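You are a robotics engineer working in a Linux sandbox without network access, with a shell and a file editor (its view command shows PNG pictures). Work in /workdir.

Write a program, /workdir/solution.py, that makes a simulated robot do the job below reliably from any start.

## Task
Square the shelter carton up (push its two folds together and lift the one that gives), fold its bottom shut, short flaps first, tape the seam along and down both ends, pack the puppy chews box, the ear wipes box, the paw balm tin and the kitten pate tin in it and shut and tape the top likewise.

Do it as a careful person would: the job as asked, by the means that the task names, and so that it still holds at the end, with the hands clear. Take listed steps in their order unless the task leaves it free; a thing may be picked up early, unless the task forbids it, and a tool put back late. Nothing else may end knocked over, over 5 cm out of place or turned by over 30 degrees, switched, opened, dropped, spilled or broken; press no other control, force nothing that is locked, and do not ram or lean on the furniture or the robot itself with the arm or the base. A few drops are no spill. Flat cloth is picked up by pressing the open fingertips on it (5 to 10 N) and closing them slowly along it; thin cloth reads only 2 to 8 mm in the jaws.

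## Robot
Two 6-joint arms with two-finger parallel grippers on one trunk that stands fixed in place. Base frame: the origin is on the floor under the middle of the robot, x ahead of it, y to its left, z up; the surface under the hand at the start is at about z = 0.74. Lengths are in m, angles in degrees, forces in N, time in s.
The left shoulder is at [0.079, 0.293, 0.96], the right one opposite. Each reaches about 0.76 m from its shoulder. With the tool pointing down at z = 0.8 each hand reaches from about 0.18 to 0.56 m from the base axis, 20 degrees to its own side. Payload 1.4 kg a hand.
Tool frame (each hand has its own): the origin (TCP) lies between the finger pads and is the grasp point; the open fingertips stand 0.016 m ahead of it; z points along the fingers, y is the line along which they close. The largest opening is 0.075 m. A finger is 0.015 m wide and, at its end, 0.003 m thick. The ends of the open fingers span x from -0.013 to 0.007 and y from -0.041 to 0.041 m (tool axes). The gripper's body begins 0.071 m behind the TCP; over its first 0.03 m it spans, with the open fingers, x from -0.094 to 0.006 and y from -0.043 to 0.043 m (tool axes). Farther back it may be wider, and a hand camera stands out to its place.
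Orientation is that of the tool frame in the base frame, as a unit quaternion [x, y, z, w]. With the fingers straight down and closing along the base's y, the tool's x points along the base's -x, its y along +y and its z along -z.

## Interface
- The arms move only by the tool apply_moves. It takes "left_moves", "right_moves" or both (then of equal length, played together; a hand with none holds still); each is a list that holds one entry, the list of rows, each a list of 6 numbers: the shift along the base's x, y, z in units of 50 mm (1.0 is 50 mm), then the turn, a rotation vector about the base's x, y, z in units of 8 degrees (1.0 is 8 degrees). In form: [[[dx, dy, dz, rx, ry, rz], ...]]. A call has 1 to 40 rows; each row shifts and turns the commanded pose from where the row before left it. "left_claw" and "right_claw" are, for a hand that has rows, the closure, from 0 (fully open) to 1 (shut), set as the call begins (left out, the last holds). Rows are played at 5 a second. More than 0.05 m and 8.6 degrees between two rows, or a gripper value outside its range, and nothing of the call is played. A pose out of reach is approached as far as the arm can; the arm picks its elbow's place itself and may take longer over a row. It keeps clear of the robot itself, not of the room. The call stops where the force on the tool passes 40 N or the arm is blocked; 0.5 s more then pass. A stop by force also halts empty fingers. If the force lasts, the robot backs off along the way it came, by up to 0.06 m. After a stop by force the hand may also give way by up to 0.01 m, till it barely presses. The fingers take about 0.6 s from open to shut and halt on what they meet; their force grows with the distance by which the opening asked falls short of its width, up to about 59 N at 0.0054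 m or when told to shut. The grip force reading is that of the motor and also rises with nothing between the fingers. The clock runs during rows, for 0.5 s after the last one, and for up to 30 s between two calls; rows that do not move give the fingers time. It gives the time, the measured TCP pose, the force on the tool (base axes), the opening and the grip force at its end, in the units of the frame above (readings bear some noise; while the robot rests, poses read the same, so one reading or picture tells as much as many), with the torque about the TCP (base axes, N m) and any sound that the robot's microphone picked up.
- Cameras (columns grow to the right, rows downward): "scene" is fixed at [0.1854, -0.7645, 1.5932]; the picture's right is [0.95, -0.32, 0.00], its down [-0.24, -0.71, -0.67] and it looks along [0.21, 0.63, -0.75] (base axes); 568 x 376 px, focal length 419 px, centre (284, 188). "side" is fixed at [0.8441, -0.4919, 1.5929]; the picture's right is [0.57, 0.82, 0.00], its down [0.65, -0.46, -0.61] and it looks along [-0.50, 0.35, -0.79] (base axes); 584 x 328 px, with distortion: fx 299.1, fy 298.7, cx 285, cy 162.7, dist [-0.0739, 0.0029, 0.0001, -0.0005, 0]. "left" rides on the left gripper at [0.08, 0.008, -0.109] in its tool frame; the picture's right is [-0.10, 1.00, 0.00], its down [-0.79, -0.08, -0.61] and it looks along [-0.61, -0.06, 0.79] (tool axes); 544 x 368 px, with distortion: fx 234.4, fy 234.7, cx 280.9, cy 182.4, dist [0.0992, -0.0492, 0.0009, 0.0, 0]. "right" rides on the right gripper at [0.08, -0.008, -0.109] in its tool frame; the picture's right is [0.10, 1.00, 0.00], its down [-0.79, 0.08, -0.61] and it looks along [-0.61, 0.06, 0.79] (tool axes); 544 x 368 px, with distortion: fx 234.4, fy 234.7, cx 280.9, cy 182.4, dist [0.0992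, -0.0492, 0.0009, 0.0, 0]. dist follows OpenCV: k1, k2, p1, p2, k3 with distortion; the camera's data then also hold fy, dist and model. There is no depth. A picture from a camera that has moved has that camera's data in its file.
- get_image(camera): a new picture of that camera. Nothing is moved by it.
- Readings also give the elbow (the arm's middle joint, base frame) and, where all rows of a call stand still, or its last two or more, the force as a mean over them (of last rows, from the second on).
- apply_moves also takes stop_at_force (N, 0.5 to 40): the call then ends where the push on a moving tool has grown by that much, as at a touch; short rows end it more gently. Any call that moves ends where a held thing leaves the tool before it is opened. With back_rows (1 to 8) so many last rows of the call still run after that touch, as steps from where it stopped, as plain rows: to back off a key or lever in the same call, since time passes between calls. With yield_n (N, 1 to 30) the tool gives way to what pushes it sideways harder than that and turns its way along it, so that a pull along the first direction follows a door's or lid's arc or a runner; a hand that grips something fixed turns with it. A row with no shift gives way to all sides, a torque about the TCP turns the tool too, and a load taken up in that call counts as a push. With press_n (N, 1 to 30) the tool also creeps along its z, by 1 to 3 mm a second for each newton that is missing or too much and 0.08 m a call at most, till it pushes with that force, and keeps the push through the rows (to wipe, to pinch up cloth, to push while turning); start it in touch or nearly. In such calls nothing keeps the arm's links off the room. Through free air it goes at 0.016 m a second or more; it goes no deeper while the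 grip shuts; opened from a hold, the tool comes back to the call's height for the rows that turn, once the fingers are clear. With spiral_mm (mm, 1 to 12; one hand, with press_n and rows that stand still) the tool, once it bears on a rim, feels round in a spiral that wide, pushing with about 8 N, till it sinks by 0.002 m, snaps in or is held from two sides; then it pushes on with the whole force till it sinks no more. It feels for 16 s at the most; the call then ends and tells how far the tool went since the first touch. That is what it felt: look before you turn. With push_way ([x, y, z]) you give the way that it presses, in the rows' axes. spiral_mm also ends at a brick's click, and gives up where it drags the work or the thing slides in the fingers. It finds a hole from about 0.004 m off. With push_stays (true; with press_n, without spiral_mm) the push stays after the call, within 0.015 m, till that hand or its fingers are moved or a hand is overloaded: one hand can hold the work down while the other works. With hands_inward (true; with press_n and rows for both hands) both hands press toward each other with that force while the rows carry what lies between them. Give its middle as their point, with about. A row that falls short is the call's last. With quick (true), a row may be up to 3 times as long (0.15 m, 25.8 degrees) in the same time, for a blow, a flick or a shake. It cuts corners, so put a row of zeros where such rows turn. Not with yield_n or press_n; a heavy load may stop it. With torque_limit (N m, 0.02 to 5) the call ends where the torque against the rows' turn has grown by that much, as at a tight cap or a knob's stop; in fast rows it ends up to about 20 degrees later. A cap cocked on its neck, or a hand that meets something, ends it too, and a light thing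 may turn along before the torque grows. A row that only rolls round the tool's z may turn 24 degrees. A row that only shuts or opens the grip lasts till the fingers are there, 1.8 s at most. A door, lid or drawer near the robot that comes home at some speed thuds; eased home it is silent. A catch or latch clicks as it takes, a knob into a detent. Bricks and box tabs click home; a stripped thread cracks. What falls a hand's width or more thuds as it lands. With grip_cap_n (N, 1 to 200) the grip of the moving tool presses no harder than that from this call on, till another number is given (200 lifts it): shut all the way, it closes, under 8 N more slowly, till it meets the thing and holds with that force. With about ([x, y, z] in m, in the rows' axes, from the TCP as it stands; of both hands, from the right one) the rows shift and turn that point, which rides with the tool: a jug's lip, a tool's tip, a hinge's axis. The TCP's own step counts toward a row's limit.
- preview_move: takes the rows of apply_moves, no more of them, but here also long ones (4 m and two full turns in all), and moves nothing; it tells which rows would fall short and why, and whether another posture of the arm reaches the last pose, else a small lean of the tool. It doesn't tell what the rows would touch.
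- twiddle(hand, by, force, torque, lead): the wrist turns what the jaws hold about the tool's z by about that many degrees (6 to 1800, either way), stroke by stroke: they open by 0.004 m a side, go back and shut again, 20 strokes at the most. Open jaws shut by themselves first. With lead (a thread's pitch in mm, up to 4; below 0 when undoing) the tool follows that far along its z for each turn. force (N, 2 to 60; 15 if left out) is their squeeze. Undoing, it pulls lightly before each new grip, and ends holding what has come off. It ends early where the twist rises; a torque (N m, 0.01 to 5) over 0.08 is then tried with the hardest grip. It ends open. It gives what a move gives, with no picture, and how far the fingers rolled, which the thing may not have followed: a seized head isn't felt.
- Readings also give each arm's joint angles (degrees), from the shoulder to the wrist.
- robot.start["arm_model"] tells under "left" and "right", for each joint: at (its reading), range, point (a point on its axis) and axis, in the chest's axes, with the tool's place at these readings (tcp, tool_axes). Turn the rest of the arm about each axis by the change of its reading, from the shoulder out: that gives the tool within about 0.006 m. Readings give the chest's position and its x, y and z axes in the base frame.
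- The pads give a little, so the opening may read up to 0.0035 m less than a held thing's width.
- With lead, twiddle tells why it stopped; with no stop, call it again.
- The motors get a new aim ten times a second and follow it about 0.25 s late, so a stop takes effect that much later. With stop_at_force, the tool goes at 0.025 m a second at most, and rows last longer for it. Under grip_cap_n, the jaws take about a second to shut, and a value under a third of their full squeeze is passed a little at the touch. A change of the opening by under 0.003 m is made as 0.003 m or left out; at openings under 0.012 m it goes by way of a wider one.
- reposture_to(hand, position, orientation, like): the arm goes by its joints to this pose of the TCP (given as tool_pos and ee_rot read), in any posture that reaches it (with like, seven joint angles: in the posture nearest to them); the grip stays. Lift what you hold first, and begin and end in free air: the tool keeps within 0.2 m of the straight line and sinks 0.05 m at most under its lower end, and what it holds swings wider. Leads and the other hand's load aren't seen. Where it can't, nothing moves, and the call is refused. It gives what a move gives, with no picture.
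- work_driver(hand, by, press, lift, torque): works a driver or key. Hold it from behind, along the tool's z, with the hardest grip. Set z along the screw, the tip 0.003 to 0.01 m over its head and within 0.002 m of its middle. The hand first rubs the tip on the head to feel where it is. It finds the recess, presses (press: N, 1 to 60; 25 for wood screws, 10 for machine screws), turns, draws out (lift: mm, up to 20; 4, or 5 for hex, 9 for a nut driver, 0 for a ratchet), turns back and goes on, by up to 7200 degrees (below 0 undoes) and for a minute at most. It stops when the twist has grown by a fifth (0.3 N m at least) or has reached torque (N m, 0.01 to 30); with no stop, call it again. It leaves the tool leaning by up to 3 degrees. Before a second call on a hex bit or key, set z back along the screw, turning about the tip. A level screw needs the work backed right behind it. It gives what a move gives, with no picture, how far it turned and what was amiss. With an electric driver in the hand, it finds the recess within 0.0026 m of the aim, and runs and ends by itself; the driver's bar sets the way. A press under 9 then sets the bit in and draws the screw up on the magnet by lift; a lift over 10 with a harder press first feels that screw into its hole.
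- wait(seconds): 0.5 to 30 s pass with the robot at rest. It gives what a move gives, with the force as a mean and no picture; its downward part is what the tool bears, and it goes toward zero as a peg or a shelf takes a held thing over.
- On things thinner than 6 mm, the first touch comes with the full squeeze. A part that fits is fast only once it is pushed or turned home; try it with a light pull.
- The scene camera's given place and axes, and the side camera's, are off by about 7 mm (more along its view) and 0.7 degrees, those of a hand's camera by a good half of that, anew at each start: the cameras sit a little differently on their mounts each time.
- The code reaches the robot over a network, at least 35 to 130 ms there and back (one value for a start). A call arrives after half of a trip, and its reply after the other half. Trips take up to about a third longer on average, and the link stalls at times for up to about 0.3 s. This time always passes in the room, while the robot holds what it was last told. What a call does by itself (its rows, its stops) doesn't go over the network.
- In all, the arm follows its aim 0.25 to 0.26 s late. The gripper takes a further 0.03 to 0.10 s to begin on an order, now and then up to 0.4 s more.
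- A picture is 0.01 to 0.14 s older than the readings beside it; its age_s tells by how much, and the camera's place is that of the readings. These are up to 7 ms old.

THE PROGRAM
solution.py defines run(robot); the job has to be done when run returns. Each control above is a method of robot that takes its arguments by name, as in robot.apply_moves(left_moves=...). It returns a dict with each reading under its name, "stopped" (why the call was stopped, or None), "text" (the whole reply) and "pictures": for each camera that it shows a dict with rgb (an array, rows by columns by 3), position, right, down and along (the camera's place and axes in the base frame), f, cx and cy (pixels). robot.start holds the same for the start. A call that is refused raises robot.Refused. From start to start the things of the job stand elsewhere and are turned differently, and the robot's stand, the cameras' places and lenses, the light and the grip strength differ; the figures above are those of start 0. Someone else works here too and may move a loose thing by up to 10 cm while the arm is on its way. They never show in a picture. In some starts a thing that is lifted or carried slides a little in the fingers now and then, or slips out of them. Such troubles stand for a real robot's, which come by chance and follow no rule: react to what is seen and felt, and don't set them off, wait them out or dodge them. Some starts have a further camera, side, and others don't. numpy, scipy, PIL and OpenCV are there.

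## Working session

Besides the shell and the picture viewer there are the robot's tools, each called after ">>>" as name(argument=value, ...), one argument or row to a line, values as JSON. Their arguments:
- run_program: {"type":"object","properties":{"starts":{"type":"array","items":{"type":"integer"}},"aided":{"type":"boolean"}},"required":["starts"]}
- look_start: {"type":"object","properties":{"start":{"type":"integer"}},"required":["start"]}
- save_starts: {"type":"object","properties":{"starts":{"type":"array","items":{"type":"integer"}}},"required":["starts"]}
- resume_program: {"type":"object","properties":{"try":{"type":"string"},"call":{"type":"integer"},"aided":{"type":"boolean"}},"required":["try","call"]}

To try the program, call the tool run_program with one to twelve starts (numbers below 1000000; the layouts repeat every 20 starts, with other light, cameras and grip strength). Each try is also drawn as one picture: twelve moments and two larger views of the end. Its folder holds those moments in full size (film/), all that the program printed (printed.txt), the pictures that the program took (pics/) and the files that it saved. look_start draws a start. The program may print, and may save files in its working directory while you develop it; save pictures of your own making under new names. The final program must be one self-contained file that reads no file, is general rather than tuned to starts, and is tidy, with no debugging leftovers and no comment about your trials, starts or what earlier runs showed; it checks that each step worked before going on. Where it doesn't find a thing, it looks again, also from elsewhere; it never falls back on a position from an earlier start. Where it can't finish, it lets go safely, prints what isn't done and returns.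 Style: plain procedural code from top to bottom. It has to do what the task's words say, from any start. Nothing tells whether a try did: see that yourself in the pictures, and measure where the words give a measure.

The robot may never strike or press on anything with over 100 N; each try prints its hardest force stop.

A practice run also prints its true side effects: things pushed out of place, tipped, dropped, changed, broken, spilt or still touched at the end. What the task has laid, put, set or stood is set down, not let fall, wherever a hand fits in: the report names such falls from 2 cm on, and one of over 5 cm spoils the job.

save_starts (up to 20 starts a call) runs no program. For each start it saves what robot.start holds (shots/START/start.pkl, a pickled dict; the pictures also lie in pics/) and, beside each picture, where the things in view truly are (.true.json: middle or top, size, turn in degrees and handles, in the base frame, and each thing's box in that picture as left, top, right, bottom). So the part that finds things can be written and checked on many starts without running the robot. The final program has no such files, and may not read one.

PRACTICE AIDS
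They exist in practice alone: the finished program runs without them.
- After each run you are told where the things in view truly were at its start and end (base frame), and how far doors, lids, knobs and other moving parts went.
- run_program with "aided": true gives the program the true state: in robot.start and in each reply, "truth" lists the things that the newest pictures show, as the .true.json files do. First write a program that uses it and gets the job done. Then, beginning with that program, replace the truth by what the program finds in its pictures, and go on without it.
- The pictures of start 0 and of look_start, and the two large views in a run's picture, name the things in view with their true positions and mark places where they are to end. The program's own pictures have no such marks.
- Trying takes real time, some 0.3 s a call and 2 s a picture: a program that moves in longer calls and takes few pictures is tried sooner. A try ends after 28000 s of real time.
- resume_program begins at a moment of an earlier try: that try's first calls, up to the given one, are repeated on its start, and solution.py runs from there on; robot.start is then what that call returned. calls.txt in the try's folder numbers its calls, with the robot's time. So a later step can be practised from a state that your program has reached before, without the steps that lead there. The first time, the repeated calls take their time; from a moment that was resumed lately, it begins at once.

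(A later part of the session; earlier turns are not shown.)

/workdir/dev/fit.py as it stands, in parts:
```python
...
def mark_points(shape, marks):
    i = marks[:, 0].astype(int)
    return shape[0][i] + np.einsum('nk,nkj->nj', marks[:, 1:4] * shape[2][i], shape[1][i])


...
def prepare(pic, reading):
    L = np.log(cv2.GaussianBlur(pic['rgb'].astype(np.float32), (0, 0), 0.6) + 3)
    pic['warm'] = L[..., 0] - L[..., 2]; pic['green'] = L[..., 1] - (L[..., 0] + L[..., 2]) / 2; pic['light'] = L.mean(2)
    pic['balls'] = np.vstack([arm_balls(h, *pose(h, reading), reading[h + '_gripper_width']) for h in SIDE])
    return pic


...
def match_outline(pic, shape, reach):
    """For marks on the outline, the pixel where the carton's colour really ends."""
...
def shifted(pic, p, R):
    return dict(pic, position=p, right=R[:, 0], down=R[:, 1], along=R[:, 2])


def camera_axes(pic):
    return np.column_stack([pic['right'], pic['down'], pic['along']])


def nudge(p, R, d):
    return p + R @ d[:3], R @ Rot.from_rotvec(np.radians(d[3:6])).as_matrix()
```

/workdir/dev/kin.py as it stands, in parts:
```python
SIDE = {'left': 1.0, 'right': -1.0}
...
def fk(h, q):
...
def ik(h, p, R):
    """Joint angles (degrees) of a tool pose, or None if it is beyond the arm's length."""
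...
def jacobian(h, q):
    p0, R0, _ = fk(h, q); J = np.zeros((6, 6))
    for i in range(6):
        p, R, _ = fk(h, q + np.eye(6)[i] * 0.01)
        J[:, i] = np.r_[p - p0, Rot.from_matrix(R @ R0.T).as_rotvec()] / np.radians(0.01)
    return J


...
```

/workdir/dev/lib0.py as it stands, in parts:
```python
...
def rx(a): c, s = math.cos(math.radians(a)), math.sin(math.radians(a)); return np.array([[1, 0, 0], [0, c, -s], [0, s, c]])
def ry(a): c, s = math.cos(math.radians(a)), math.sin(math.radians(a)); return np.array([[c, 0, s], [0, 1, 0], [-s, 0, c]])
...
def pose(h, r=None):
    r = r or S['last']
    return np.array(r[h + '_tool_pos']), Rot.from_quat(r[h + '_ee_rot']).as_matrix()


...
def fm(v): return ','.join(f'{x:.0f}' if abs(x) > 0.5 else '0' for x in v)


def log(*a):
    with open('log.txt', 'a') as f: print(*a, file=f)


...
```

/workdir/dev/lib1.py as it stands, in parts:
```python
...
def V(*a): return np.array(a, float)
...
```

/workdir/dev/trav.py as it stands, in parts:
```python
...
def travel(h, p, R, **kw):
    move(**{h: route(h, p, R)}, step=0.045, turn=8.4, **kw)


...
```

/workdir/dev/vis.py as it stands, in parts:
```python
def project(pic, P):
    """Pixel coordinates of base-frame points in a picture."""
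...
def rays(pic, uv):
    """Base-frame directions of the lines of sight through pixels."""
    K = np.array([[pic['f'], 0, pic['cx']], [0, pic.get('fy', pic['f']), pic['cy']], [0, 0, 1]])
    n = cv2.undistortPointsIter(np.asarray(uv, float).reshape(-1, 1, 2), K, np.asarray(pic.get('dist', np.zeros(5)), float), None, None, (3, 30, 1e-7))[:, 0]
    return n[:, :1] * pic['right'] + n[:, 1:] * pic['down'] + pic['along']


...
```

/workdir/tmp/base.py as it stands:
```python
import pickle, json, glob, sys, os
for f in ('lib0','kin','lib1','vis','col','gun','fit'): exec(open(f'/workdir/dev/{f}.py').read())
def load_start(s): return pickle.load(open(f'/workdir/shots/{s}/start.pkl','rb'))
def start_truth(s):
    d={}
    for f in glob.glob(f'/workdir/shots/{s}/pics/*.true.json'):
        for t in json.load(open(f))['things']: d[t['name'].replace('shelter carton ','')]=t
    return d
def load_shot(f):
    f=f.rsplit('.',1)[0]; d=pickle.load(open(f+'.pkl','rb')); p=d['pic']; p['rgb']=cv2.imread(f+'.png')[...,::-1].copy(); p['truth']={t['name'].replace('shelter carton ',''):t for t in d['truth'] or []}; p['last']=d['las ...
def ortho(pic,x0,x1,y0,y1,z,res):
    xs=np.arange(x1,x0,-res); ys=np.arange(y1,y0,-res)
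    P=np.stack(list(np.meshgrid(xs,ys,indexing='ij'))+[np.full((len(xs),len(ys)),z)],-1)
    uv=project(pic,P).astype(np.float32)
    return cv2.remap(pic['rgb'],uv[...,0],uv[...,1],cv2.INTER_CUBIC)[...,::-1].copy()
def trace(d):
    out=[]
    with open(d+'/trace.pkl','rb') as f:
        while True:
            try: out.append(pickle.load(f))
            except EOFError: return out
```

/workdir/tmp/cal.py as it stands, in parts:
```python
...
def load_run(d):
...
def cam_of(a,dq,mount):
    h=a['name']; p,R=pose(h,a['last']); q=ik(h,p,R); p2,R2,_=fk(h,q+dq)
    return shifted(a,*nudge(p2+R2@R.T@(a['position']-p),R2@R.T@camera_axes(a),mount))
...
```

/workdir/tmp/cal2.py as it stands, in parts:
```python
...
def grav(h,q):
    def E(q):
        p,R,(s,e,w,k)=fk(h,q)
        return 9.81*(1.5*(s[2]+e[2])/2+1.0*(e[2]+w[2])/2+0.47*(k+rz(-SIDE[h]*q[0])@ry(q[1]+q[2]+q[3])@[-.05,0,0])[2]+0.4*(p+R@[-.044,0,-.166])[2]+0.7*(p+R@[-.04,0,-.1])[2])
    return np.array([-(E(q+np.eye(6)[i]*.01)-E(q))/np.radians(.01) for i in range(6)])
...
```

```bash
cd /workdir && cat > tmp/cal3.py <<'P'
__name__='x'; exec(open('/workdir/tmp/cal.py').read())
res=pickle.load(open('tmp/cal.pkl','rb'))
sift=cv2.SIFT_create(contrastThreshold=0.02)
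def feats(a):
    k,d=sift.detectAndCompute(cv2.cvtColor(a['rgb'],cv2.COLOR_RGB2GRAY),None); uv=np.array([e.pt for e in k])-0.25
    r=rays(a,uv); r/=np.linalg.norm(r,axis=1)[:,None]
    B=a['balls']; rel=B[:,:3]-a['position']; keep=np.linalg.norm(rel,axis=1)>B[:,3]+.03; t=r@rel[keep].T
    ok=~((((rel[keep]**2).sum(1)-t**2)<(B[keep,3]+.008)**2)&(t>0)).any(1)
    return r[ok]@camera_axes(a),np.sqrt(d[ok]/d[ok].sum(1)[:,None])
def epi(p1,d1,p2,d2):
    b=p2-p1; n1=np.cross(b,d1); n2=np.cross(b,d2)
    return 234*(n1*d2).sum(1)/np.sqrt((n1**2).sum(1)+(n2**2).sum(1)+1e-8)
out={}
for d in sorted(glob.glob('runs/050*')):
    pics,shape=load_run(d); pics=[a for a in pics if a['name'] in SIDE]
    cams=[cam_of(a,res[d,a['name']][:6],res[d,a['name']][6:]) for a in pics]; F=[feats(a) for a in pics]; N=len(pics); pairs=[]
    for i in range(N):
        for j in range(i):
            if np.linalg.norm(cams[i]['position']-cams[j]['position'])<0.03: continue
            Dm=np.sqrt(np.maximum(2-2*F[i][1]@F[j][1].T,0)); o=np.argsort(Dm,1)[:,:2]; r=np.arange(len(o)); ok=(Dm[r,o[:,0]]<0.75*Dm[r,o[:,1]])&(Dm.argmin(0)[o[:,0]]==r)
            a,b=F[i][0][ok],F[j][0][o[ok,0]]; e=epi(cams[i]['position'],a@camera_axes(cams[i]).T,cams[j]['position'],b@camera_axes(cams[j]).T); g=np.abs(e)<12
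            if g.sum()>=8: pairs.append(np.c_[np.full(g.sum(),i),np.full(g.sum(),j),a[g],b[g]])
    M=np.vstack(pairs); I,J=M[:,0].astype(int),M[:,1].astype(int)
    for it,(reach,sc) in enumerate([(15,4),(12,3),(10,2),(8,1.5),(6,1),(5,.7),(4,.5),(4,.5),(4,.5),(4,.5)]):
        ms=[match_outline(c,shape,reach) for c in cams]; Ps=[mark_points(shape,m[0]) for m in ms]
        H=np.zeros((N,6,N,6)); g=np.zeros((N,6)); eps=np.r_[[1e-5]*3,[1e-3]*3]
        var=[[nudge(c['position'],camera_axes(c),dd) for c in cams] for dd in [np.zeros(6)]+list(np.diag(eps))]
        PP=np.array([[e[0] for e in v] for v in var]); RR=np.array([[e[1] for e in v] for v in var])
        E=lambda k,l: epi(PP[k][I],np.einsum('nij,nj->ni',RR[k][I],M[:,2:5]),PP[l][J],np.einsum('nij,nj->ni',RR[l][J],M[:,5:8]))
        r=E(0,0); w=1/(1+(r/sc)**2); Ja=np.stack([(E(k+1,0)-r)/eps[k] for k in range(6)],1); Jb=np.stack([(E(0,k+1)-r)/eps[k] for k in range(6)],1)
        Jf=np.zeros((len(r),N,6)); Jf[np.arange(len(r)),I]=Ja; Jf[np.arange(len(r)),J]=Jb; Jf=Jf.reshape(len(r),-1); H=(Jf.T*w)@Jf; g=Jf.T@(w*r); re=[]
        for i,(c,m,P) in enumerate(zip(cams,ms,Ps)):
            e=[((project(shifted(c,*var[k][i]),P)-m[1])*m[2]).sum(1) for k in range(7)]; Jc=np.stack([(e[k+1]-e[0])/eps[k] for k in range(6)],1); w=.3/(1+(e[0]/sc/1.5)**2)
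            H[6*i:6*i+6,6*i:6*i+6]+=(Jc.T*w)@Jc+np.diag(1e-7/eps**2); g[6*i:6*i+6]+=Jc.T@(w*e[0]); re.append(e[0])
        dx=-np.linalg.solve(H,g).reshape(N,6); cams=[shifted(c,*nudge(c['position'],camera_axes(c),x)) for c,x in zip(cams,dx)]
    print(d,len(M),'epi',np.median(np.abs(r)).round(2),'edge',np.median(np.abs(np.concatenate(re))).round(2),np.median(np.concatenate(re)).round(2),'min matches',np.sort(np.bincount(np.r_[I,J]))[:3])
    mk=np.vstack([m[0] for m in ms]); e=np.concatenate([e*np.linalg.norm(P-c['position'],axis=1)/.234 for e,P,c in zip(re,Ps,cams)]); key=np.c_[mk[:,0],mk[:,4],np.where(mk[:,4]==0,mk[:,2],mk[:,1]),mk[:,3]]
    print(' '.join(f"{fm(k)}:{np.median(e[(key==k).all(1)]):.1f}" for k in np.unique(key,axis=0) if (key==k).all(1).sum()>40))
    out[d]=[(a['name'],a['last'],a['position'],camera_axes(a),c['position'],camera_axes(c)) for a,c in zip(pics,cams)]
pickle.dump(out,open('tmp/cal3.pkl','wb'))
P
time python3 tmp/cal3.py
cat > tmp/cal4.py <<'P'
__name__='x'; exec(open('/workdir/tmp/cal.py').read())
exec(open('tmp/cal2.py').read().split('\n',2)[2].split('import itertools')[0])
out=pickle.load(open('tmp/cal3.pkl','rb'))
for d,L in out.items():
  for h in SIDE:
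    E=[e for e in L if e[0]==h]; qs=np.array([ik(h,*pose(h,e[1])) for e in E]); gs=np.array([grav(h,q) for q in qs])
    for name,F in (('none',0*gs),('gsign',np.tanh(gs/0.05)),('g',gs)):
        sig=np.r_[[3.]*6,.005,.005,.015,[.5]*3,[2]*6,1]
        def f(x,pri=1):
            o=[]
            for e,q,g in zip(E,qs,F):
                p,R,_=fk(h,q); p2,R2,_=fk(h,q+x[:6]+x[12:18]*g); pc,Rc=nudge(p2+R2@R.T@(e[2]-p),R2@R.T@e[3],x[6:12])
                o.append(np.r_[(pc-e[4])*1000/1.0,np.degrees(Rot.from_matrix(Rc@e[5].T).as_rotvec())/.15])
            return np.r_[np.ravel(o),x/sig] if pri else np.array(o)*[1,1,1,.15,.15,.15]
        x=least_squares(f,np.zeros(19),x_scale=sig,loss='soft_l1').x; r=f(x,0)
        print(d[9:],h,name.ljust(5),'mm',np.median(np.linalg.norm(r[:,:3],axis=1)).round(1),'deg',np.median(np.linalg.norm(r[:,3:],axis=1)).round(2),x[13:18].round(2),x[:6].round(1),fm(x[6:9]*1000),x[9:12].round(1))
P
python3 tmp/cal4.py
```

```text
runs/050_start11 15045 epi 0.16 edge 0.23 -0.04 min matches [258 393 503]
0,1,-1,1:-1.5 1,0,1,-1:0.0 1,0,1,1:0.2 1,1,-1,-1:0.4 2,0,1,-1:-0.0 2,1,-1,-1:1.1 3,1,1,1:-1.2 4,0,1,-1:-0.4 4,0,1,1:-0.2 4,1,1,1:1.4 5,0,1,1:-0.2 5,1,1,1:1.3 6,1,-1,1:-0.5 7,0,1,1:-0.1 8,0,1,1:0.3
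runs/050_start3 13979 epi 0.16 edge 0.28 -0.05 min matches [220 279 336]
1,0,1,-1:0.2 1,0,1,1:0.1 1,1,-1,-1:0.3 1,1,-1,1:0.9 2,0,1,-1:0.4 2,1,-1,-1:-0.0 3,1,1,1:-0.7 4,0,1,-1:-0.4 4,0,1,1:-0.3 4,1,1,1:0.9 5,0,1,1:-0.3 5,1,1,1:1.5 6,1,-1,1:-1.1 7,0,1,1:0.2 7,1,-1,1:-0.5 8,0,1,1:0.4
runs/050_start6 22674 epi 0.14 edge 0.2 -0.05 min matches [325 371 490]
1,0,1,-1:0.1 1,1,-1,-1:1.6 2,0,1,-1:-0.0 2,1,-1,-1:0.7 3,1,1,1:-0.8 4,0,1,1:-0.3 4,1,1,1:1.7 5,0,1,1:-0.2 5,1,1,1:2.1 6,1,-1,1:-0.3 7,0,1,1:-0.1 7,1,-1,1:-2.1 8,0,1,1:0.2 8,1,-1,1:-0.2
start11 left none  mm 1.6 deg 0.19 [0. 0. 0. 0. 0.] [ 0.4  0.8 -1.   1.1  2.2 -0.3] 2,2,-2 [ 0.1 -0.2 -0.2]
start11 left gsign mm 1.6 deg 0.19 [ 0.24 -0.28  0.32  0.05 -0.32] [ 0.4  0.5 -0.6  0.7  2.2 -0.3] 2,2,-2 [ 0.  -0.2 -0.2]
start11 left g     mm 1.4 deg 0.19 [ 0.03 -0.01  0.62  0.19 -1.52] [ 0.5  0.3 -0.9  0.6  2.2 -0.3] 2,2,-1 [ 0.1 -0.2 -0.2]
start11 right none  mm 4.1 deg 0.32 [0. 0. 0. 0. 0.] [-0.1  1.  -2.3  4.1  0.9 -0.3] 3,1,14 [ 0.4  0.  -0.1]
start11 right gsign mm 4.0 deg 0.26 [ 0.34 -0.71  0.37 -0.13  0.29] [-0.1  0.8 -1.7  3.9  0.9 -0.3] 3,1,14 [ 0.4  0.  -0.1]
start11 right g     mm 3.9 deg 0.24 [-0.08  0.28 -0.22 -0.87  0.93] [-0.   1.8 -3.7  3.9  0.9 -0.2] 3,1,13 [ 0.4  0.  -0. ]
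start3 left none  mm 4.1 deg 0.43 [0. 0. 0. 0. 0.] [ 1.1 -1.1  3.1 -5.3  0.4  3.2] 1,4,-12 [-0.1  0.4  0.1]
start3 left gsign mm 3.9 deg 0.39 [-0.34  0.86 -1.25  0.15 -0.54] [ 1.1 -0.8  2.2 -3.9  0.5  3.3] 1,4,-12 [-0.1  0.3  0.1]
start3 left g     mm 3.9 deg 0.45 [ 0.07  0.64  1.2   1.05 -2.05] [ 1.1 -2.2 -0.6 -6.2  0.5  3.2] 1,4,-11 [-0.1  0.4  0.1]
start3 right none  mm 2.8 deg 0.27 [0. 0. 0. 0. 0.] [-0.3 -0.6  2.  -3.1 -0.8  0.9] 3,5,-7 [-0.2  0.2  0.1]
start3 right gsign mm 2.6 deg 0.27 [0.17 0.57 0.06 0.01 0.11] [-0.3 -0.7  1.3 -3.1 -0.8  0.9] 3,5,-7 [-0.2  0.2  0.1]
start3 right g     mm 2.5 deg 0.27 [ 0.04 -0.31  0.62 -0.23  0.35] [-0.3 -0.9  3.5 -3.1 -0.8  0.9] 3,4,-6 [-0.3  0.3  0.1]
start6 left none  mm 2.6 deg 0.47 [0. 0. 0. 0. 0.] [ 1.7 -0.   0.9 -2.5  3.3  1.3] -1,6,-4 [0.2 0.8 0.4]
start6 left gsign mm 2.6 deg 0.48 [-0.02  0.3  -0.73  0.05 -0.28] [ 1.8 -0.   0.7 -1.8  3.3  1.3] -1,6,-4 [0.2 0.8 0.4]
start6 left g     mm 2.3 deg 0.41 [ 0.16  1.15  0.57  0.24 -0.14] [ 1.7 -1.9 -5.4 -2.8  3.3  1.3] -1,5,-3 [0.1 0.7 0.4]
start6 right none  mm 4.0 deg 0.4 [0. 0. 0. 0. 0.] [ 0.6 -1.9  5.1 -7.  -0.3 -2.4] 6,16,-22 [-0.2 -0.1 -0.3]
start6 right gsign mm 4.3 deg 0.26 [ 0.33  1.23  0.08 -0.1   0.15] [ 0.5 -2.2  3.8 -7.1 -0.3 -2.5] 7,17,-22 [-0.2 -0.1 -0.3]
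start6 right g     mm 4.2 deg 0.38 [ 0.09 -0.81  1.47 -0.93  0.08] [ 0.6 -2.4  9.2 -7.2 -0.3 -2.4] 6,16,-21 [-0.1 -0.1 -0.3]
real	0m24.695s
user	0m38.764s
sys	0m0.875s
```

```bash
cd /workdir && cat > tmp/t.py <<'P'
exec(open('/workdir/tmp/base.py').read())
M={(11,'left'):[2,2,-2,.1,-.2,-.2],(11,'right'):[3,1,14,.4,0,-.1],(3,'left'):[1,4,-12,-.1,.4,.1],(3,'right'):[3,5,-7,-.2,.2,.1],(6,'left'):[-1,6,-4,.2,.8,.4],(6,'right'):[6,16,-22,-.2,-.1,-.3]}
out=[]
for (s,h),m in M.items():
    st=load_start(s); a=st['pictures'][h]; p,R=pose(h,st); im=np.clip(a['rgb'][...,::-1]*1.3,0,255).astype(np.uint8)
    T=p+np.array([[x,y,.016] for x in(-.013,.007) for y in(-.0375,.0375)]+[[.006,y,z] for y in(-.043,.043) for z in (-.071,-.101)])@R.T
    b=shifted(a,*nudge(a['position'],camera_axes(a),np.array(m)*[.001,.001,.001,1,1,1]))
    for c,col in((a,(0,0,255)),(b,(0,255,0))):
        for q in project(c,T): cv2.circle(im,tuple(q.round().astype(int)),2,col,-1)
    out.append(im[100:])
cv2.imwrite('tmp/a.png',np.vstack([np.hstack(out[:3]),np.hstack(out[3:])]))
P
python3 tmp/t.py
```

```text
(no output)
```

View /workdir/tmp/a.png

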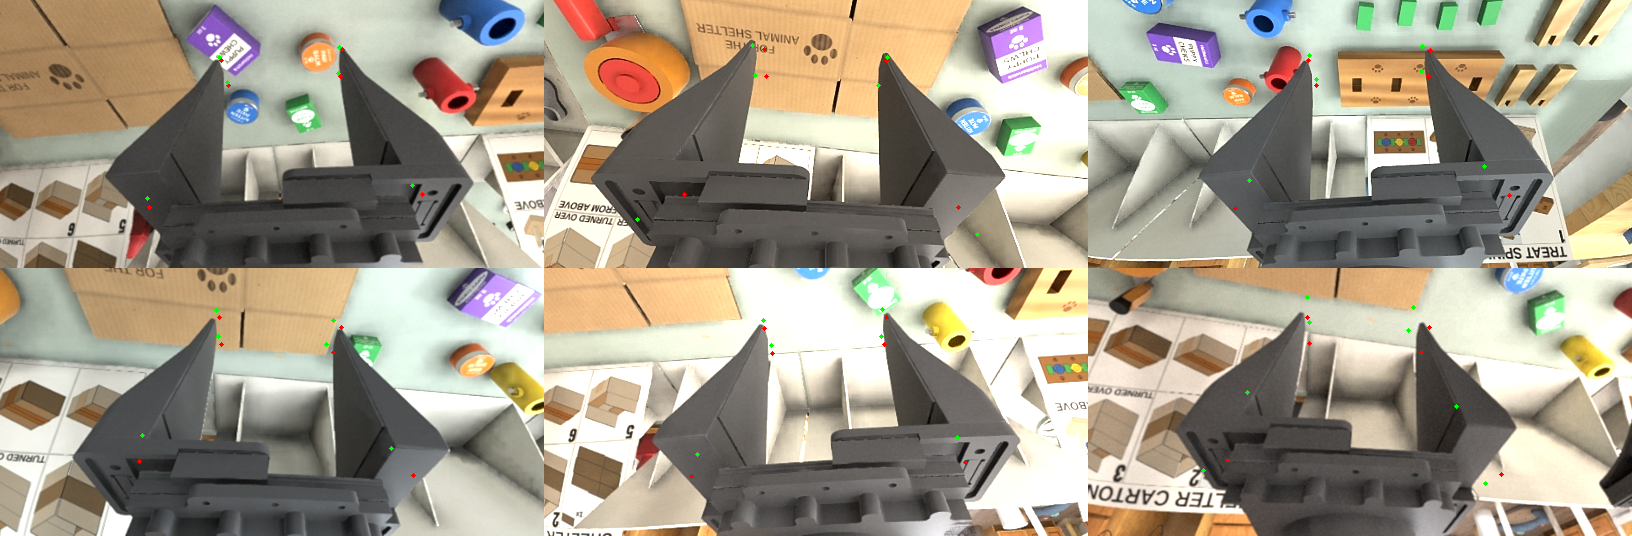

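```bash
cd /workdir && cat > tmp/cal4.py <<'P'
__name__='x'; exec(open('/workdir/tmp/cal.py').read())
exec(open('tmp/cal2.py').read().split('\n',2)[2].split('import itertools')[0])
out=pickle.load(open('tmp/cal3.pkl','rb'))
rv=lambda R: np.degrees(Rot.from_matrix(R).as_rotvec())
for d,L in out.items():
  EE={h:[e for e in L if e[0]==h] for h in SIDE}
  Q={h:np.array([ik(h,*pose(h,e[1])) for e in EE[h]]) for h in SIDE}; G={h:np.array([grav(h,q) for q in Q[h]]) for h in SIDE}
  for name in ('none','gsign','g','q'):
    for h in SIDE:
        E,qs,gs=EE[h],Q[h],G[h]; F=dict(none=0*gs,gsign=np.tanh(gs/.05),g=gs,q=(qs-[0,20,90,70,90,0])/57)[name]
        sig=np.r_[[3.]*6,[2]*3,[2]*6,2,2]
        def f(x,pri=1):
            o=[rv(rx(x[15])@ry(x[16])@fk(h,q+x[:6]+x[9:15]*g)[1]@fk(h,q)[1].T@e[3]@Rot.from_rotvec(np.radians(x[6:9])).as_matrix()@e[5].T)/.05 for e,q,g in zip(E,qs,F)]
            return np.r_[np.ravel(o),x/sig] if pri else np.array(o)*.05
        x=least_squares(f,np.zeros(17),x_scale=sig,loss='soft_l1').x; r=f(x,0)
        print(d[9:],h[0],name.ljust(5),'deg',np.median(np.linalg.norm(r,axis=1)).round(2),'j',np.r_[x[0],x[1:4].sum(),x[4:6]].round(1),'mount',x[6:9].round(1),'F',x[9:15].round(2),'base',x[15:].round(1))
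P
python3 tmp/cal4.py
```

```text
start11 l none  deg 0.11 j [0.4 0.7 1.2 0. ] mount [ 0.1 -0.1 -0.4] F [ 0. -0. -0. -0. -0. -0.] base [ 0.8 -0.9]
start11 r none  deg 0.26 j [0.2 3.2 0.8 0.4] mount [ 0.4  0.2 -0.4] F [ 0.  0.  0. -0. -0.  0.] base [-0.1 -0.3]
start11 l gsign deg 0.11 j [0.4 0.6 1.2 0. ] mount [ 0.1 -0.1 -0.4] F [-0.    0.09  0.09  0.09  0.04  0.01] base [ 0.7 -0.9]
start11 r gsign deg 0.19 j [0.2 2.2 0.9 0.2] mount [ 0.4  0.1 -0.1] F [-0.    0.64  0.32  0.33  0.11  0.25] base [ 0.1 -0.5]
start11 l g     deg 0.11 j [0.4 0.5 1.2 0.1] mount [ 0.1 -0.1 -0.3] F [-0.    0.03 -0.07  0.29 -0.01  0.01] base [ 0.8 -0.9]
start11 r g     deg 0.21 j [0.3 2.  0.9 0. ] mount [0.4 0.  0.1] F [-0.    0.08  0.02  1.1  -0.05  1.67] base [ 0.  -0.4]
start11 l q     deg 0.12 j [0.5 0.6 1.2 0. ] mount [ 0.1 -0.1 -0.4] F [-0.07 -1.08 -1.23 -0.85 -0.17  0.  ] base [ 0.6 -1. ]
start11 r q     deg 0.22 j [0.3 2.8 0.9 0.1] mount [0.4 0.1 0. ] F [ 0.15 -0.7  -0.99 -1.08  0.31 -0.03] base [-0.1 -0.1]
start3 l none  deg 0.17 j [-0.2 -3.5 -1.1  2.3] mount [-0.2  0.5 -0.2] F [ 0.  0.  0. -0. -0.  0.] base [ 0.6 -0.8]
start3 r none  deg 0.28 j [-0.3 -1.6 -0.9  0.9] mount [-0.3  0.3  0.2] F [-0.  0. -0. -0. -0.  0.] base [-0.2 -0.1]
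start3 l gsign deg 0.17 j [-0.2 -2.3 -1.1  2.2] mount [-0.2  0.6 -0.3] F [-0.   -0.34 -0.34 -0.34  0.04  0.19] base [ 0.5 -1. ]
start3 r gsign deg 0.25 j [-0.2 -1.2 -1.   0.9] mount [-0.2  0.2  0.2] F [-0.    0.11 -0.18  0.15  0.22  0.3 ] base [-0.1 -0.6]
start3 l g     deg 0.17 j [-0.2 -2.7 -1.1  2.2] mount [-0.2  0.6 -0.3] F [-0.   -0.04 -0.02 -0.28  0.    2.22] base [ 0.6 -0.8]
start3 r g     deg 0.25 j [-0.3 -0.8 -0.9  0.8] mount [-0.3  0.2  0.2] F [ 0.    0.11 -0.28  1.28  1.13  1.45] base [-0.1 -0.6]
start3 l q     deg 0.16 j [ 0.  -2.9 -1.2  2.1] mount [-0.2  0.6 -0.3] F [-0.26  0.74  0.89  0.58 -0.21 -0.04] base [ 0.4 -1. ]
start3 r q     deg 0.25 j [-0.3 -1.2 -1.   0.8] mount [-0.3  0.2  0.2] F [-0.1  -0.27 -0.98 -1.36 -0.34  0.01] base [-0.2 -0.5]
start6 l none  deg 0.17 j [ 0.4 -1.5  2.1  0.7] mount [0.1 0.4 0.6] F [-0.  0. -0. -0. -0.  0.] base [ 0.4 -0.7]
start6 r none  deg 0.24 j [ 0.3 -3.4 -0.8 -1.7] mount [-0.1  0.5 -1. ] F [-0.  0. -0. -0. -0. -0.] base [-0.3 -0.7]
start6 l gsign deg 0.13 j [ 0.4 -0.8  2.   1. ] mount [0.1 0.3 0.8] F [ 0.   -0.11 -0.11 -0.11  0.1   0.22] base [ 0.1 -1.1]
start6 r gsign deg 0.16 j [ 0.3 -3.  -0.8 -1.6] mount [-0.1  0.6 -1. ] F [-0.    0.26 -0.43  0.19  0.19  0.35] base [-0.2 -1. ]
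start6 l g     deg 0.16 j [ 0.5 -3.6  2.2  0.7] mount [0.1 0.5 0.5] F [0.   0.06 0.26 0.44 0.48 0.78] base [ 0.1 -0.9]
start6 r g     deg 0.19 j [ 0.4 -2.  -0.8 -1.7] mount [-0.1  0.5 -0.9] F [-0.   -0.02 -0.22  0.73  1.52  2.1 ] base [-0.2 -1.1]
start6 l q     deg 0.15 j [ 0.3 -1.5  2.   0.7] mount [0.1 0.4 0.6] F [ 0.09  0.25  0.22  0.12  0.01 -0.03] base [ 0.5 -0.8]
start6 r q     deg 0.17 j [ 0.5 -3.4 -0.9 -1.7] mount [-0.2  0.4 -0.9] F [-0.16 -0.28  0.23 -0.44 -0.66  0.01] base [-0.2 -1.1]
```

```bash
cd /workdir && cat > tmp/cal5.py <<'P'
__name__='x'; exec(open('/workdir/tmp/cal.py').read())
out=pickle.load(open('tmp/cal3.pkl','rb'))
sk=lambda v: np.array([[0,-v[2],v[1]],[v[2],0,-v[0]],[-v[1],v[0],0]])
for d,L in out.items():
  for h in SIDE:
    E=[e for e in L if e[0]==h]; qs=[ik(h,*pose(h,e[1])) for e in E]; y=np.concatenate([(e[4]-e[2])*1000 for e in E]); c=np.mean([e[4] for e in E],0)
    lever=np.concatenate([(e[5]@e[3].T-np.eye(3))@(e[2]-pose(h,e[1])[0])*1000 for e in E])
    T=dict(mount=np.vstack([e[3] for e in E]),base=np.vstack([np.eye(3)]*len(E)),rot=np.vstack([-sk(e[4]-c)*17.45 for e in E]),scale=np.concatenate([(e[4]-c)*10 for e in E])[:,None],
      J=np.vstack([(lambda J:(J[:3]-sk(e[2]-fk(h,q)[0])@J[3:])*17.45)(jacobian(h,q)) for e,q in zip(E,qs)]))
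    for names,yy in ((('mount','base'),y-lever),(('mount','base','rot','scale'),y-lever),(('mount','base','rot','scale','J'),y)):
        A=np.hstack([T[n] for n in names]); x=np.linalg.solve(A.T@A+.01*np.eye(A.shape[1]),A.T@yy); r=(yy-A@x).reshape(-1,3)
        print(d[9:],h[0],np.median(np.linalg.norm(r,axis=1)).round(1),x.round(1))
P
python3 tmp/cal5.py
```

```text
start11 l 1.7 [ 2.5  1.5 -2.   1.3  0.8 -2.1]
start11 l 1.5 [ 2.9 -0.1  2.9 -0.4  3.1  1.7  0.   0.   0.2  1.5]
start11 l 0.7 [ 0.3  1.6  0.1  1.9 -2.1 -2.3  1.   0.3  0.1  0.8  0.5 -0.6  0.5  0.3  1.9 -1.1]
start11 r 5.7 [ 2.1 -0.9 13.1 -0.6 -4.4  2.8]
start11 r 5.3 [ 2.   0.1 10.   0.6 -4.1  0.1  0.5 -0.6 -0.1 -1.1]
start11 r 0.8 [-0.3  6.5  5.7 13.3 -3.9 -1.6  0.4  0.1 -0.8 -0.2  1.  -0.4  0.9  1.9  1.1  1.7]
start3 l 3.3 [ -0.1   7.5 -14.9  -4.5 -10.4  -3.8]
start3 l 2.6 [ 0.5  3.8 -3.8 -7.5 -4.3  4.4  0.3 -0.6  0.5  3.3]
start3 l 1.2 [ -0.8   0.8  -6.  -10.7   8.    4.2   0.3  -0.5   0.8   0.5   0.4   0.5   0.2  -4.   -0.7   1.6]
start3 r 2.8 [ 4.   5.7 -6.5  1.1  0.8 -5.4]
start3 r 2.1 [ 4.5  3.3  1.1 -1.  -0.4  1.2 -0.2  0.6  0.4  2.4]
start3 r 1.3 [ 0.7  1.6 -3.  -5.8 -1.8 -4.4 -0.1  0.3 -0.1  0.  -0.1 -0.5 -0.3 -1.4 -1.1  1.7]
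start6 l 2.4 [ 1.5  7.6 -7.  -2.8 -9.1 -6.9]
start6 l 1.7 [ 2.6  8.  -7.5 -3.  -9.7 -7.4  0.7 -0.3  0.6  0.3]
start6 l 0.7 [ 0.1  4.7 -2.2 -1.4  0.8 -1.5  0.9 -0.7  1.3  0.7  1.7  0.   0.3 -2.   1.9  0.7]
start6 r 3.3 [  1.7  16.2 -21.8  -1.5   4.6 -14.6]
start6 r 3.3 [  3.3  13.9 -15.3  -2.2   2.9  -8.8  -0.    0.1   0.7   2. ]
start6 r 1.1 [ -1.1   5.6  -9.6 -15.3  -0.9  -1.2   0.3  -0.5   0.3   0.   -0.3  -0.1  -0.3  -2.8  -0.4  -0.6]
```

```bash
cd /workdir
cat > tmp/cal4.py <<'P'
__name__='x'; exec(open('/workdir/tmp/cal.py').read())
exec(open('tmp/cal2.py').read().split('\n',2)[2].split('import itertools')[0])
out=pickle.load(open('tmp/cal3.pkl','rb'))
rv=lambda R: np.degrees(Rot.from_matrix(R).as_rotvec())
for d,L in out.items():
  st=load_start(int(d.split('start')[1]))
  Q=np.array([ik(e[0],*pose(e[0],e[1])) for e in L]); G=np.array([grav(e[0],q) for e,q in zip(L,Q)])
  for name in ('none','play','g','both'):
    s1=np.r_[[.5]*3,[3.]*3,[.02]*3,.003,.005,.01,[.5]*3,1,1,1,1]; sig=np.r_[s1,s1,1,1,1,.02]
    def arm(h,q,g,y):
        dq=y[:6]+(name in('play','both'))*np.tanh(g/.03)*np.repeat(y[15:17],3)+(name in('g','both'))*g*np.repeat(y[17:19],3)
        p,R,_=fk(h,q+dq); return p+y[6:9],R
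    def f(x,pri=1):
        o=[]; W=Rot.from_rotvec(np.radians(x[38:41])).as_matrix(); c=V(.4,-.15,.74)
        for e,q,g in zip(L,Q,G):
            h=e[0]; y=x[:19] if h=='left' else x[19:38]; p,R,_=fk(h,q); p2,R2=arm(h,q,g,y); pc,Rc=nudge(p2+R2@R.T@(e[2]-p),R2@R.T@e[3],y[9:15])
            o.append(np.r_[(pc-c-W@(e[4]-c)*(1+x[41]))*1000/.5,rv(Rc@e[5].T@W.T)/.06])
        return np.r_[np.ravel(o),x/sig] if pri else np.array(o)*[.5,.5,.5,.06,.06,.06]
    x=least_squares(f,np.zeros(42),x_scale=sig,loss='soft_l1',max_nfev=30).x; r=f(x,0)
    print(d[9:],name,'mm',np.median(np.linalg.norm(r[:,:3],axis=1)).round(2),'deg',np.median(np.linalg.norm(r[:,3:],axis=1)).round(3),'W',x[38:].round(3),x[15:19].round(2),x[34:38].round(2))
    if name=='both':
      for h,y in (('left',x[:19]),('right',x[19:38])):
        q=ik(h,*pose(h,st)); print('    ',y[:6].round(1),fm(y[6:9]*1000),'mount',fm(y[9:12]*1000),y[12:15].round(1),'start err',fm(1000*(arm(h,q,grav(h,q),y)[0]-pose(h,st)[0])))
P
python3 tmp/cal4.py; python3 -c "
exec(open('/workdir/tmp/base.py').read())
for s in (6,11): print(load_start(s)['arm_model']['right'])"
```

```text
start11 none mm 0.88 deg 0.226 W [-0.199  0.319  0.098 -0.003] [ 0. -0. -0.  0.] [ 0.  0.  0. -0.]
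start11 play mm 0.88 deg 0.17 W [-0.28   0.642  0.081 -0.004] [ 0.44  0.05  0.   -0.  ] [ 0.48  0.23 -0.    0.  ]
start11 g mm 0.89 deg 0.166 W [-0.287  0.547  0.089 -0.003] [0.   0.   0.03 0.35] [-0.    0.    0.01  0.58]
start11 both mm 0.88 deg 0.169 W [-0.294  0.622  0.085 -0.003] [0.1  0.01 0.03 0.31] [0.39 0.14 0.01 0.31]
     [ 0.3 -0.3  0.3  0.   1.6 -0.2] 4,-2,2 mount 2,2,-2 [ 0.1 -0.1 -0.3] start err 3,2,0
     [ 0.2 -0.1  0.2  2.3  1.1 -0. ] 15,1,4 mount 3,6,8 [ 0.4  0.1 -0.1] start err 2,-4,2
start3 none mm 1.31 deg 0.241 W [-0.046  0.316 -0.045 -0.008] [-0.  0. -0.  0.] [ 0. -0. -0. -0.]
start3 play mm 1.14 deg 0.221 W [ 0.099  0.613 -0.076 -0.005] [ 0.55  0.12 -0.    0.  ] [ 0.13  0.17 -0.   -0.  ]
start3 g mm 1.19 deg 0.234 W [ 0.063  0.498 -0.013 -0.006] [-0.    0.    0.03  0.46] [-0.   -0.    0.04  0.38]
start3 both mm 1.13 deg 0.221 W [ 0.107  0.662 -0.063 -0.004] [ 0.61  0.13 -0.   -0.04] [0.14 0.16 0.04 0.23]
     [-0.2  0.4 -0.2 -4.4 -0.7  2.3] -12,4,9 mount 1,1,-6 [-0.2  0.3  0.1] start err 4,10,1
     [-0.3  0.  -0.4 -1.6 -1.   1. ] -3,-1,2 mount 2,0,-1 [-0.2  0.2  0.1] start err 3,3,-1
start6 none mm 1.0 deg 0.187 W [-0.143  0.647  0.108 -0.003] [ 0. -0. -0. -0.] [-0.  0.  0.  0.]
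start6 play mm 0.94 deg 0.156 W [-0.147  1.022  0.181 -0.004] [0.5  0.09 0.   0.  ] [ 0.26  0.18  0.   -0.  ]
start6 g mm 0.92 deg 0.176 W [-0.124  0.849  0.188 -0.001] [ 0.   -0.    0.05  0.38] [ 0.   -0.    0.01  0.6 ]
start6 both mm 0.92 deg 0.163 W [-0.134  0.981  0.189 -0.002] [0.17 0.06 0.03 0.19] [ 0.3   0.12 -0.    0.28]
     [ 0.2  0.2 -0.1 -2.2  2.1  0.5] -6,-4,4 mount 0,5,-3 [0.1 0.6 0.4] start err 3,-4,-1
     [ 0.2 -0.2 -0.  -3.5 -0.6 -2.9] -9,-2,5 mount 4,5,-9 [-0.1  0.1 -0.3] start err 2,5,2
{'at': [30.28, 14.94, 0.0, 80.86, 84.46, 90.22, 30.13], 'range': [[-148.0, 173.0], [-88.0, 118.0], [0.0, 0.0], [2.0, 175.0], [-88.0, 88.0], [2.0, 178.0], [-118.0, 118.0]], 'point': [[0.06, -0.3, -0.0409], [0.0773, -0.2899, 0.0], [0.0773, -0.2899, 0.0], [0.136, -0.2556, 0.2551], [0.3517, -0.1296, 0.2901], [0.3856, -0.1099, 0.2159], [0.3514, -0.13, 0.1808]], 'axis': [[0.0, 0.0, 1.0], [-0.5042, 0.8636, 0.0], [0.0, 0.0, 0.0], [-0.5042, 0.8636, 0.0], [-0.5042, 0.8636, 0.0], [-0.8636, -0.5042, 0.0044], [-0.0019, -0.0056, -1.0]], 'slides': [False, False, False, False, False, False, False], 'tcp': [0.3072, -0.1309, 0.0498], 'tool_axes': [[-1.0, -0.0027, 0.0019], [-0.0027, 1.0, -0.0056], [-0.0019, -0.0056, -1.0]]}
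{'at': [14.87, 11.8, 0.0, 97.91, 70.03, 89.81, 14.76], 'range': [[-148.0, 173.0], [-88.0, 118.0], [0.0, 0.0], [2.0, 175.0], [-88.0, 88.0], [2.0, 178.0], [-118.0, 118.0]], 'point': [[0.06, -0.3, -0.0409], [0.0793, -0.2948, 0.0], [0.0793, -0.2948, 0.0], [0.1315, -0.281, 0.2584], [0.374, -0.2166, 0.2323], [0.4125, -0.2064, 0.1584], [0.3744, -0.2164, 0.123]], 'axis': [[0.0, 0.0, 1.0], [-0.2566, 0.9665, 0.0], [0.0, 0.0, 0.0], [-0.2566, 0.9665, 0.0], [-0.2566, 0.9665, 0.0], [-0.9665, -0.2566, -0.0044], [0.0034, 0.0044, -1.0]], 'slides': [False, False, False, False, False, False, False], 'tcp': [0.3309, -0.2159, -0.0082], 'tool_axes': [[-1.0, -0.0019, -0.0034], [-0.0019, 1.0, 0.0044], [0.0034, 0.0044, -1.0]]}
```

```bash
cd /workdir
cat > tmp/t.py <<'P'
exec(open('/workdir/tmp/base.py').read())
import collections
D=collections.defaultdict(list); tiles=collections.defaultdict(list); N=[]
def mode(x,w):
    h,e=np.histogram(x,np.arange(-1,2,w/4)); h=np.convolve(h,np.ones(5),'same'); return e[h.argmax()]+w/8
for s in range(20):
    st=load_start(s); tr=start_truth(s)
    for cam,a in st['pictures'].items():
        prepare(a,st); n=mode(a['warm'][a['light']>4.2],.04); g=np.median(a['green'][(a['light']>4.2)&(abs(a['warm']-n)<.1)]); N.append((n,g))
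        for t in json.load(open(f'shots/{s}/pics/000_{cam}.true.json'))['things']:
            if 'carton' in t['name'] and 'back wall' not in t['name'] or 'box' not in t: continue
            l,tp,r,b=t['box']; w=a['warm'][tp:b,l:r].ravel()-n; gg=a['green'][tp:b,l:r].ravel(); ok=np.hypot(w,2*gg)>.45
            if ok.sum()>30: D[t['name']].append((np.median(w[ok]),np.median(gg[ok])))
            if cam=='left' and len(tiles[t['name']])<2 and r-l>30: tiles[t['name']].append(cv2.resize(a['rgb'][max(tp-5,0):b+5,max(l-5,0):r+5,::-1],(130,130),interpolation=cv2.INTER_CUBIC))
print('neutral',np.percentile(N,[0,5,50,95,100],axis=0).round(2).T)
for k,v in D.items(): print(k,len(v),np.percentile(v,[5,25,50,75,95],axis=0).round(2).T.tolist())
print(np.round(D['treat tube'][:16],2).tolist())
cv2.imwrite('tmp/a.png',np.hstack([t for k,v in tiles.items() for t in v if 'carton' not in k][:14]))
P
python3 tmp/t.py
```

```text
neutral [[-0.05 -0.03  0.08  0.22  0.66]
 [-0.    0.01  0.04  0.08  0.09]]
puppy chews box 65 [[-0.37, -0.33, -0.3, -0.28, -0.24], [-0.49, -0.42, -0.4, -0.35, -0.29]]
ear wipes box 74 [[-0.17, -0.13, -0.11, -0.08, -0.05], [0.34, 0.41, 0.47, 0.52, 0.59]]
paw balm tin 67 [[0.52, 0.69, 0.84, 0.91, 1.07], [-0.04, -0.01, 0.0, 0.03, 0.05]]
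shelter carton back wall 53 [[0.49, 0.51, 0.52, 0.53, 0.54], [0.05, 0.06, 0.06, 0.07, 0.09]]
treat tube 78 [[-1.05, -0.9, 0.81, 1.02, 1.16], [-0.53, -0.38, -0.01, 0.02, 0.38]]
kitten pate tin 67 [[-0.92, -0.78, -0.73, -0.68, -0.58], [-0.02, -0.0, 0.01, 0.02, 0.03]]
wiring chart 2 [[0.66, 0.69, 0.74, 0.79, 0.83], [0.04, 0.1, 0.18, 0.26, 0.32]]
red tape gun 2 [[0.77, 0.81, 0.86, 0.91, 0.96], [0.04, 0.04, 0.04, 0.04, 0.05]]
spinner base 14 [[0.57, 0.64, 0.75, 0.77, 0.79], [-0.07, 0.02, 0.07, 0.09, 0.1]]
keeper cap 19 [[-0.26, -0.2, -0.18, -0.11, -0.09], [0.23, 0.46, 0.65, 0.66, 0.7]]
[[0.75, -0.26], [1.03, -0.48], [0.86, -0.35], [-1.01, 0.04], [-1.03, 0.04], [-0.76, -0.01], [-0.86, -0.01], [0.98, -0.37], [0.84, -0.33], [-1.04, 0.03], [1.14, -0.53], [-0.81, -0.01], [1.07, -0.51], [-1.04, 0.03], [-1.05, 0.05], [0.89, -0.34]]
```

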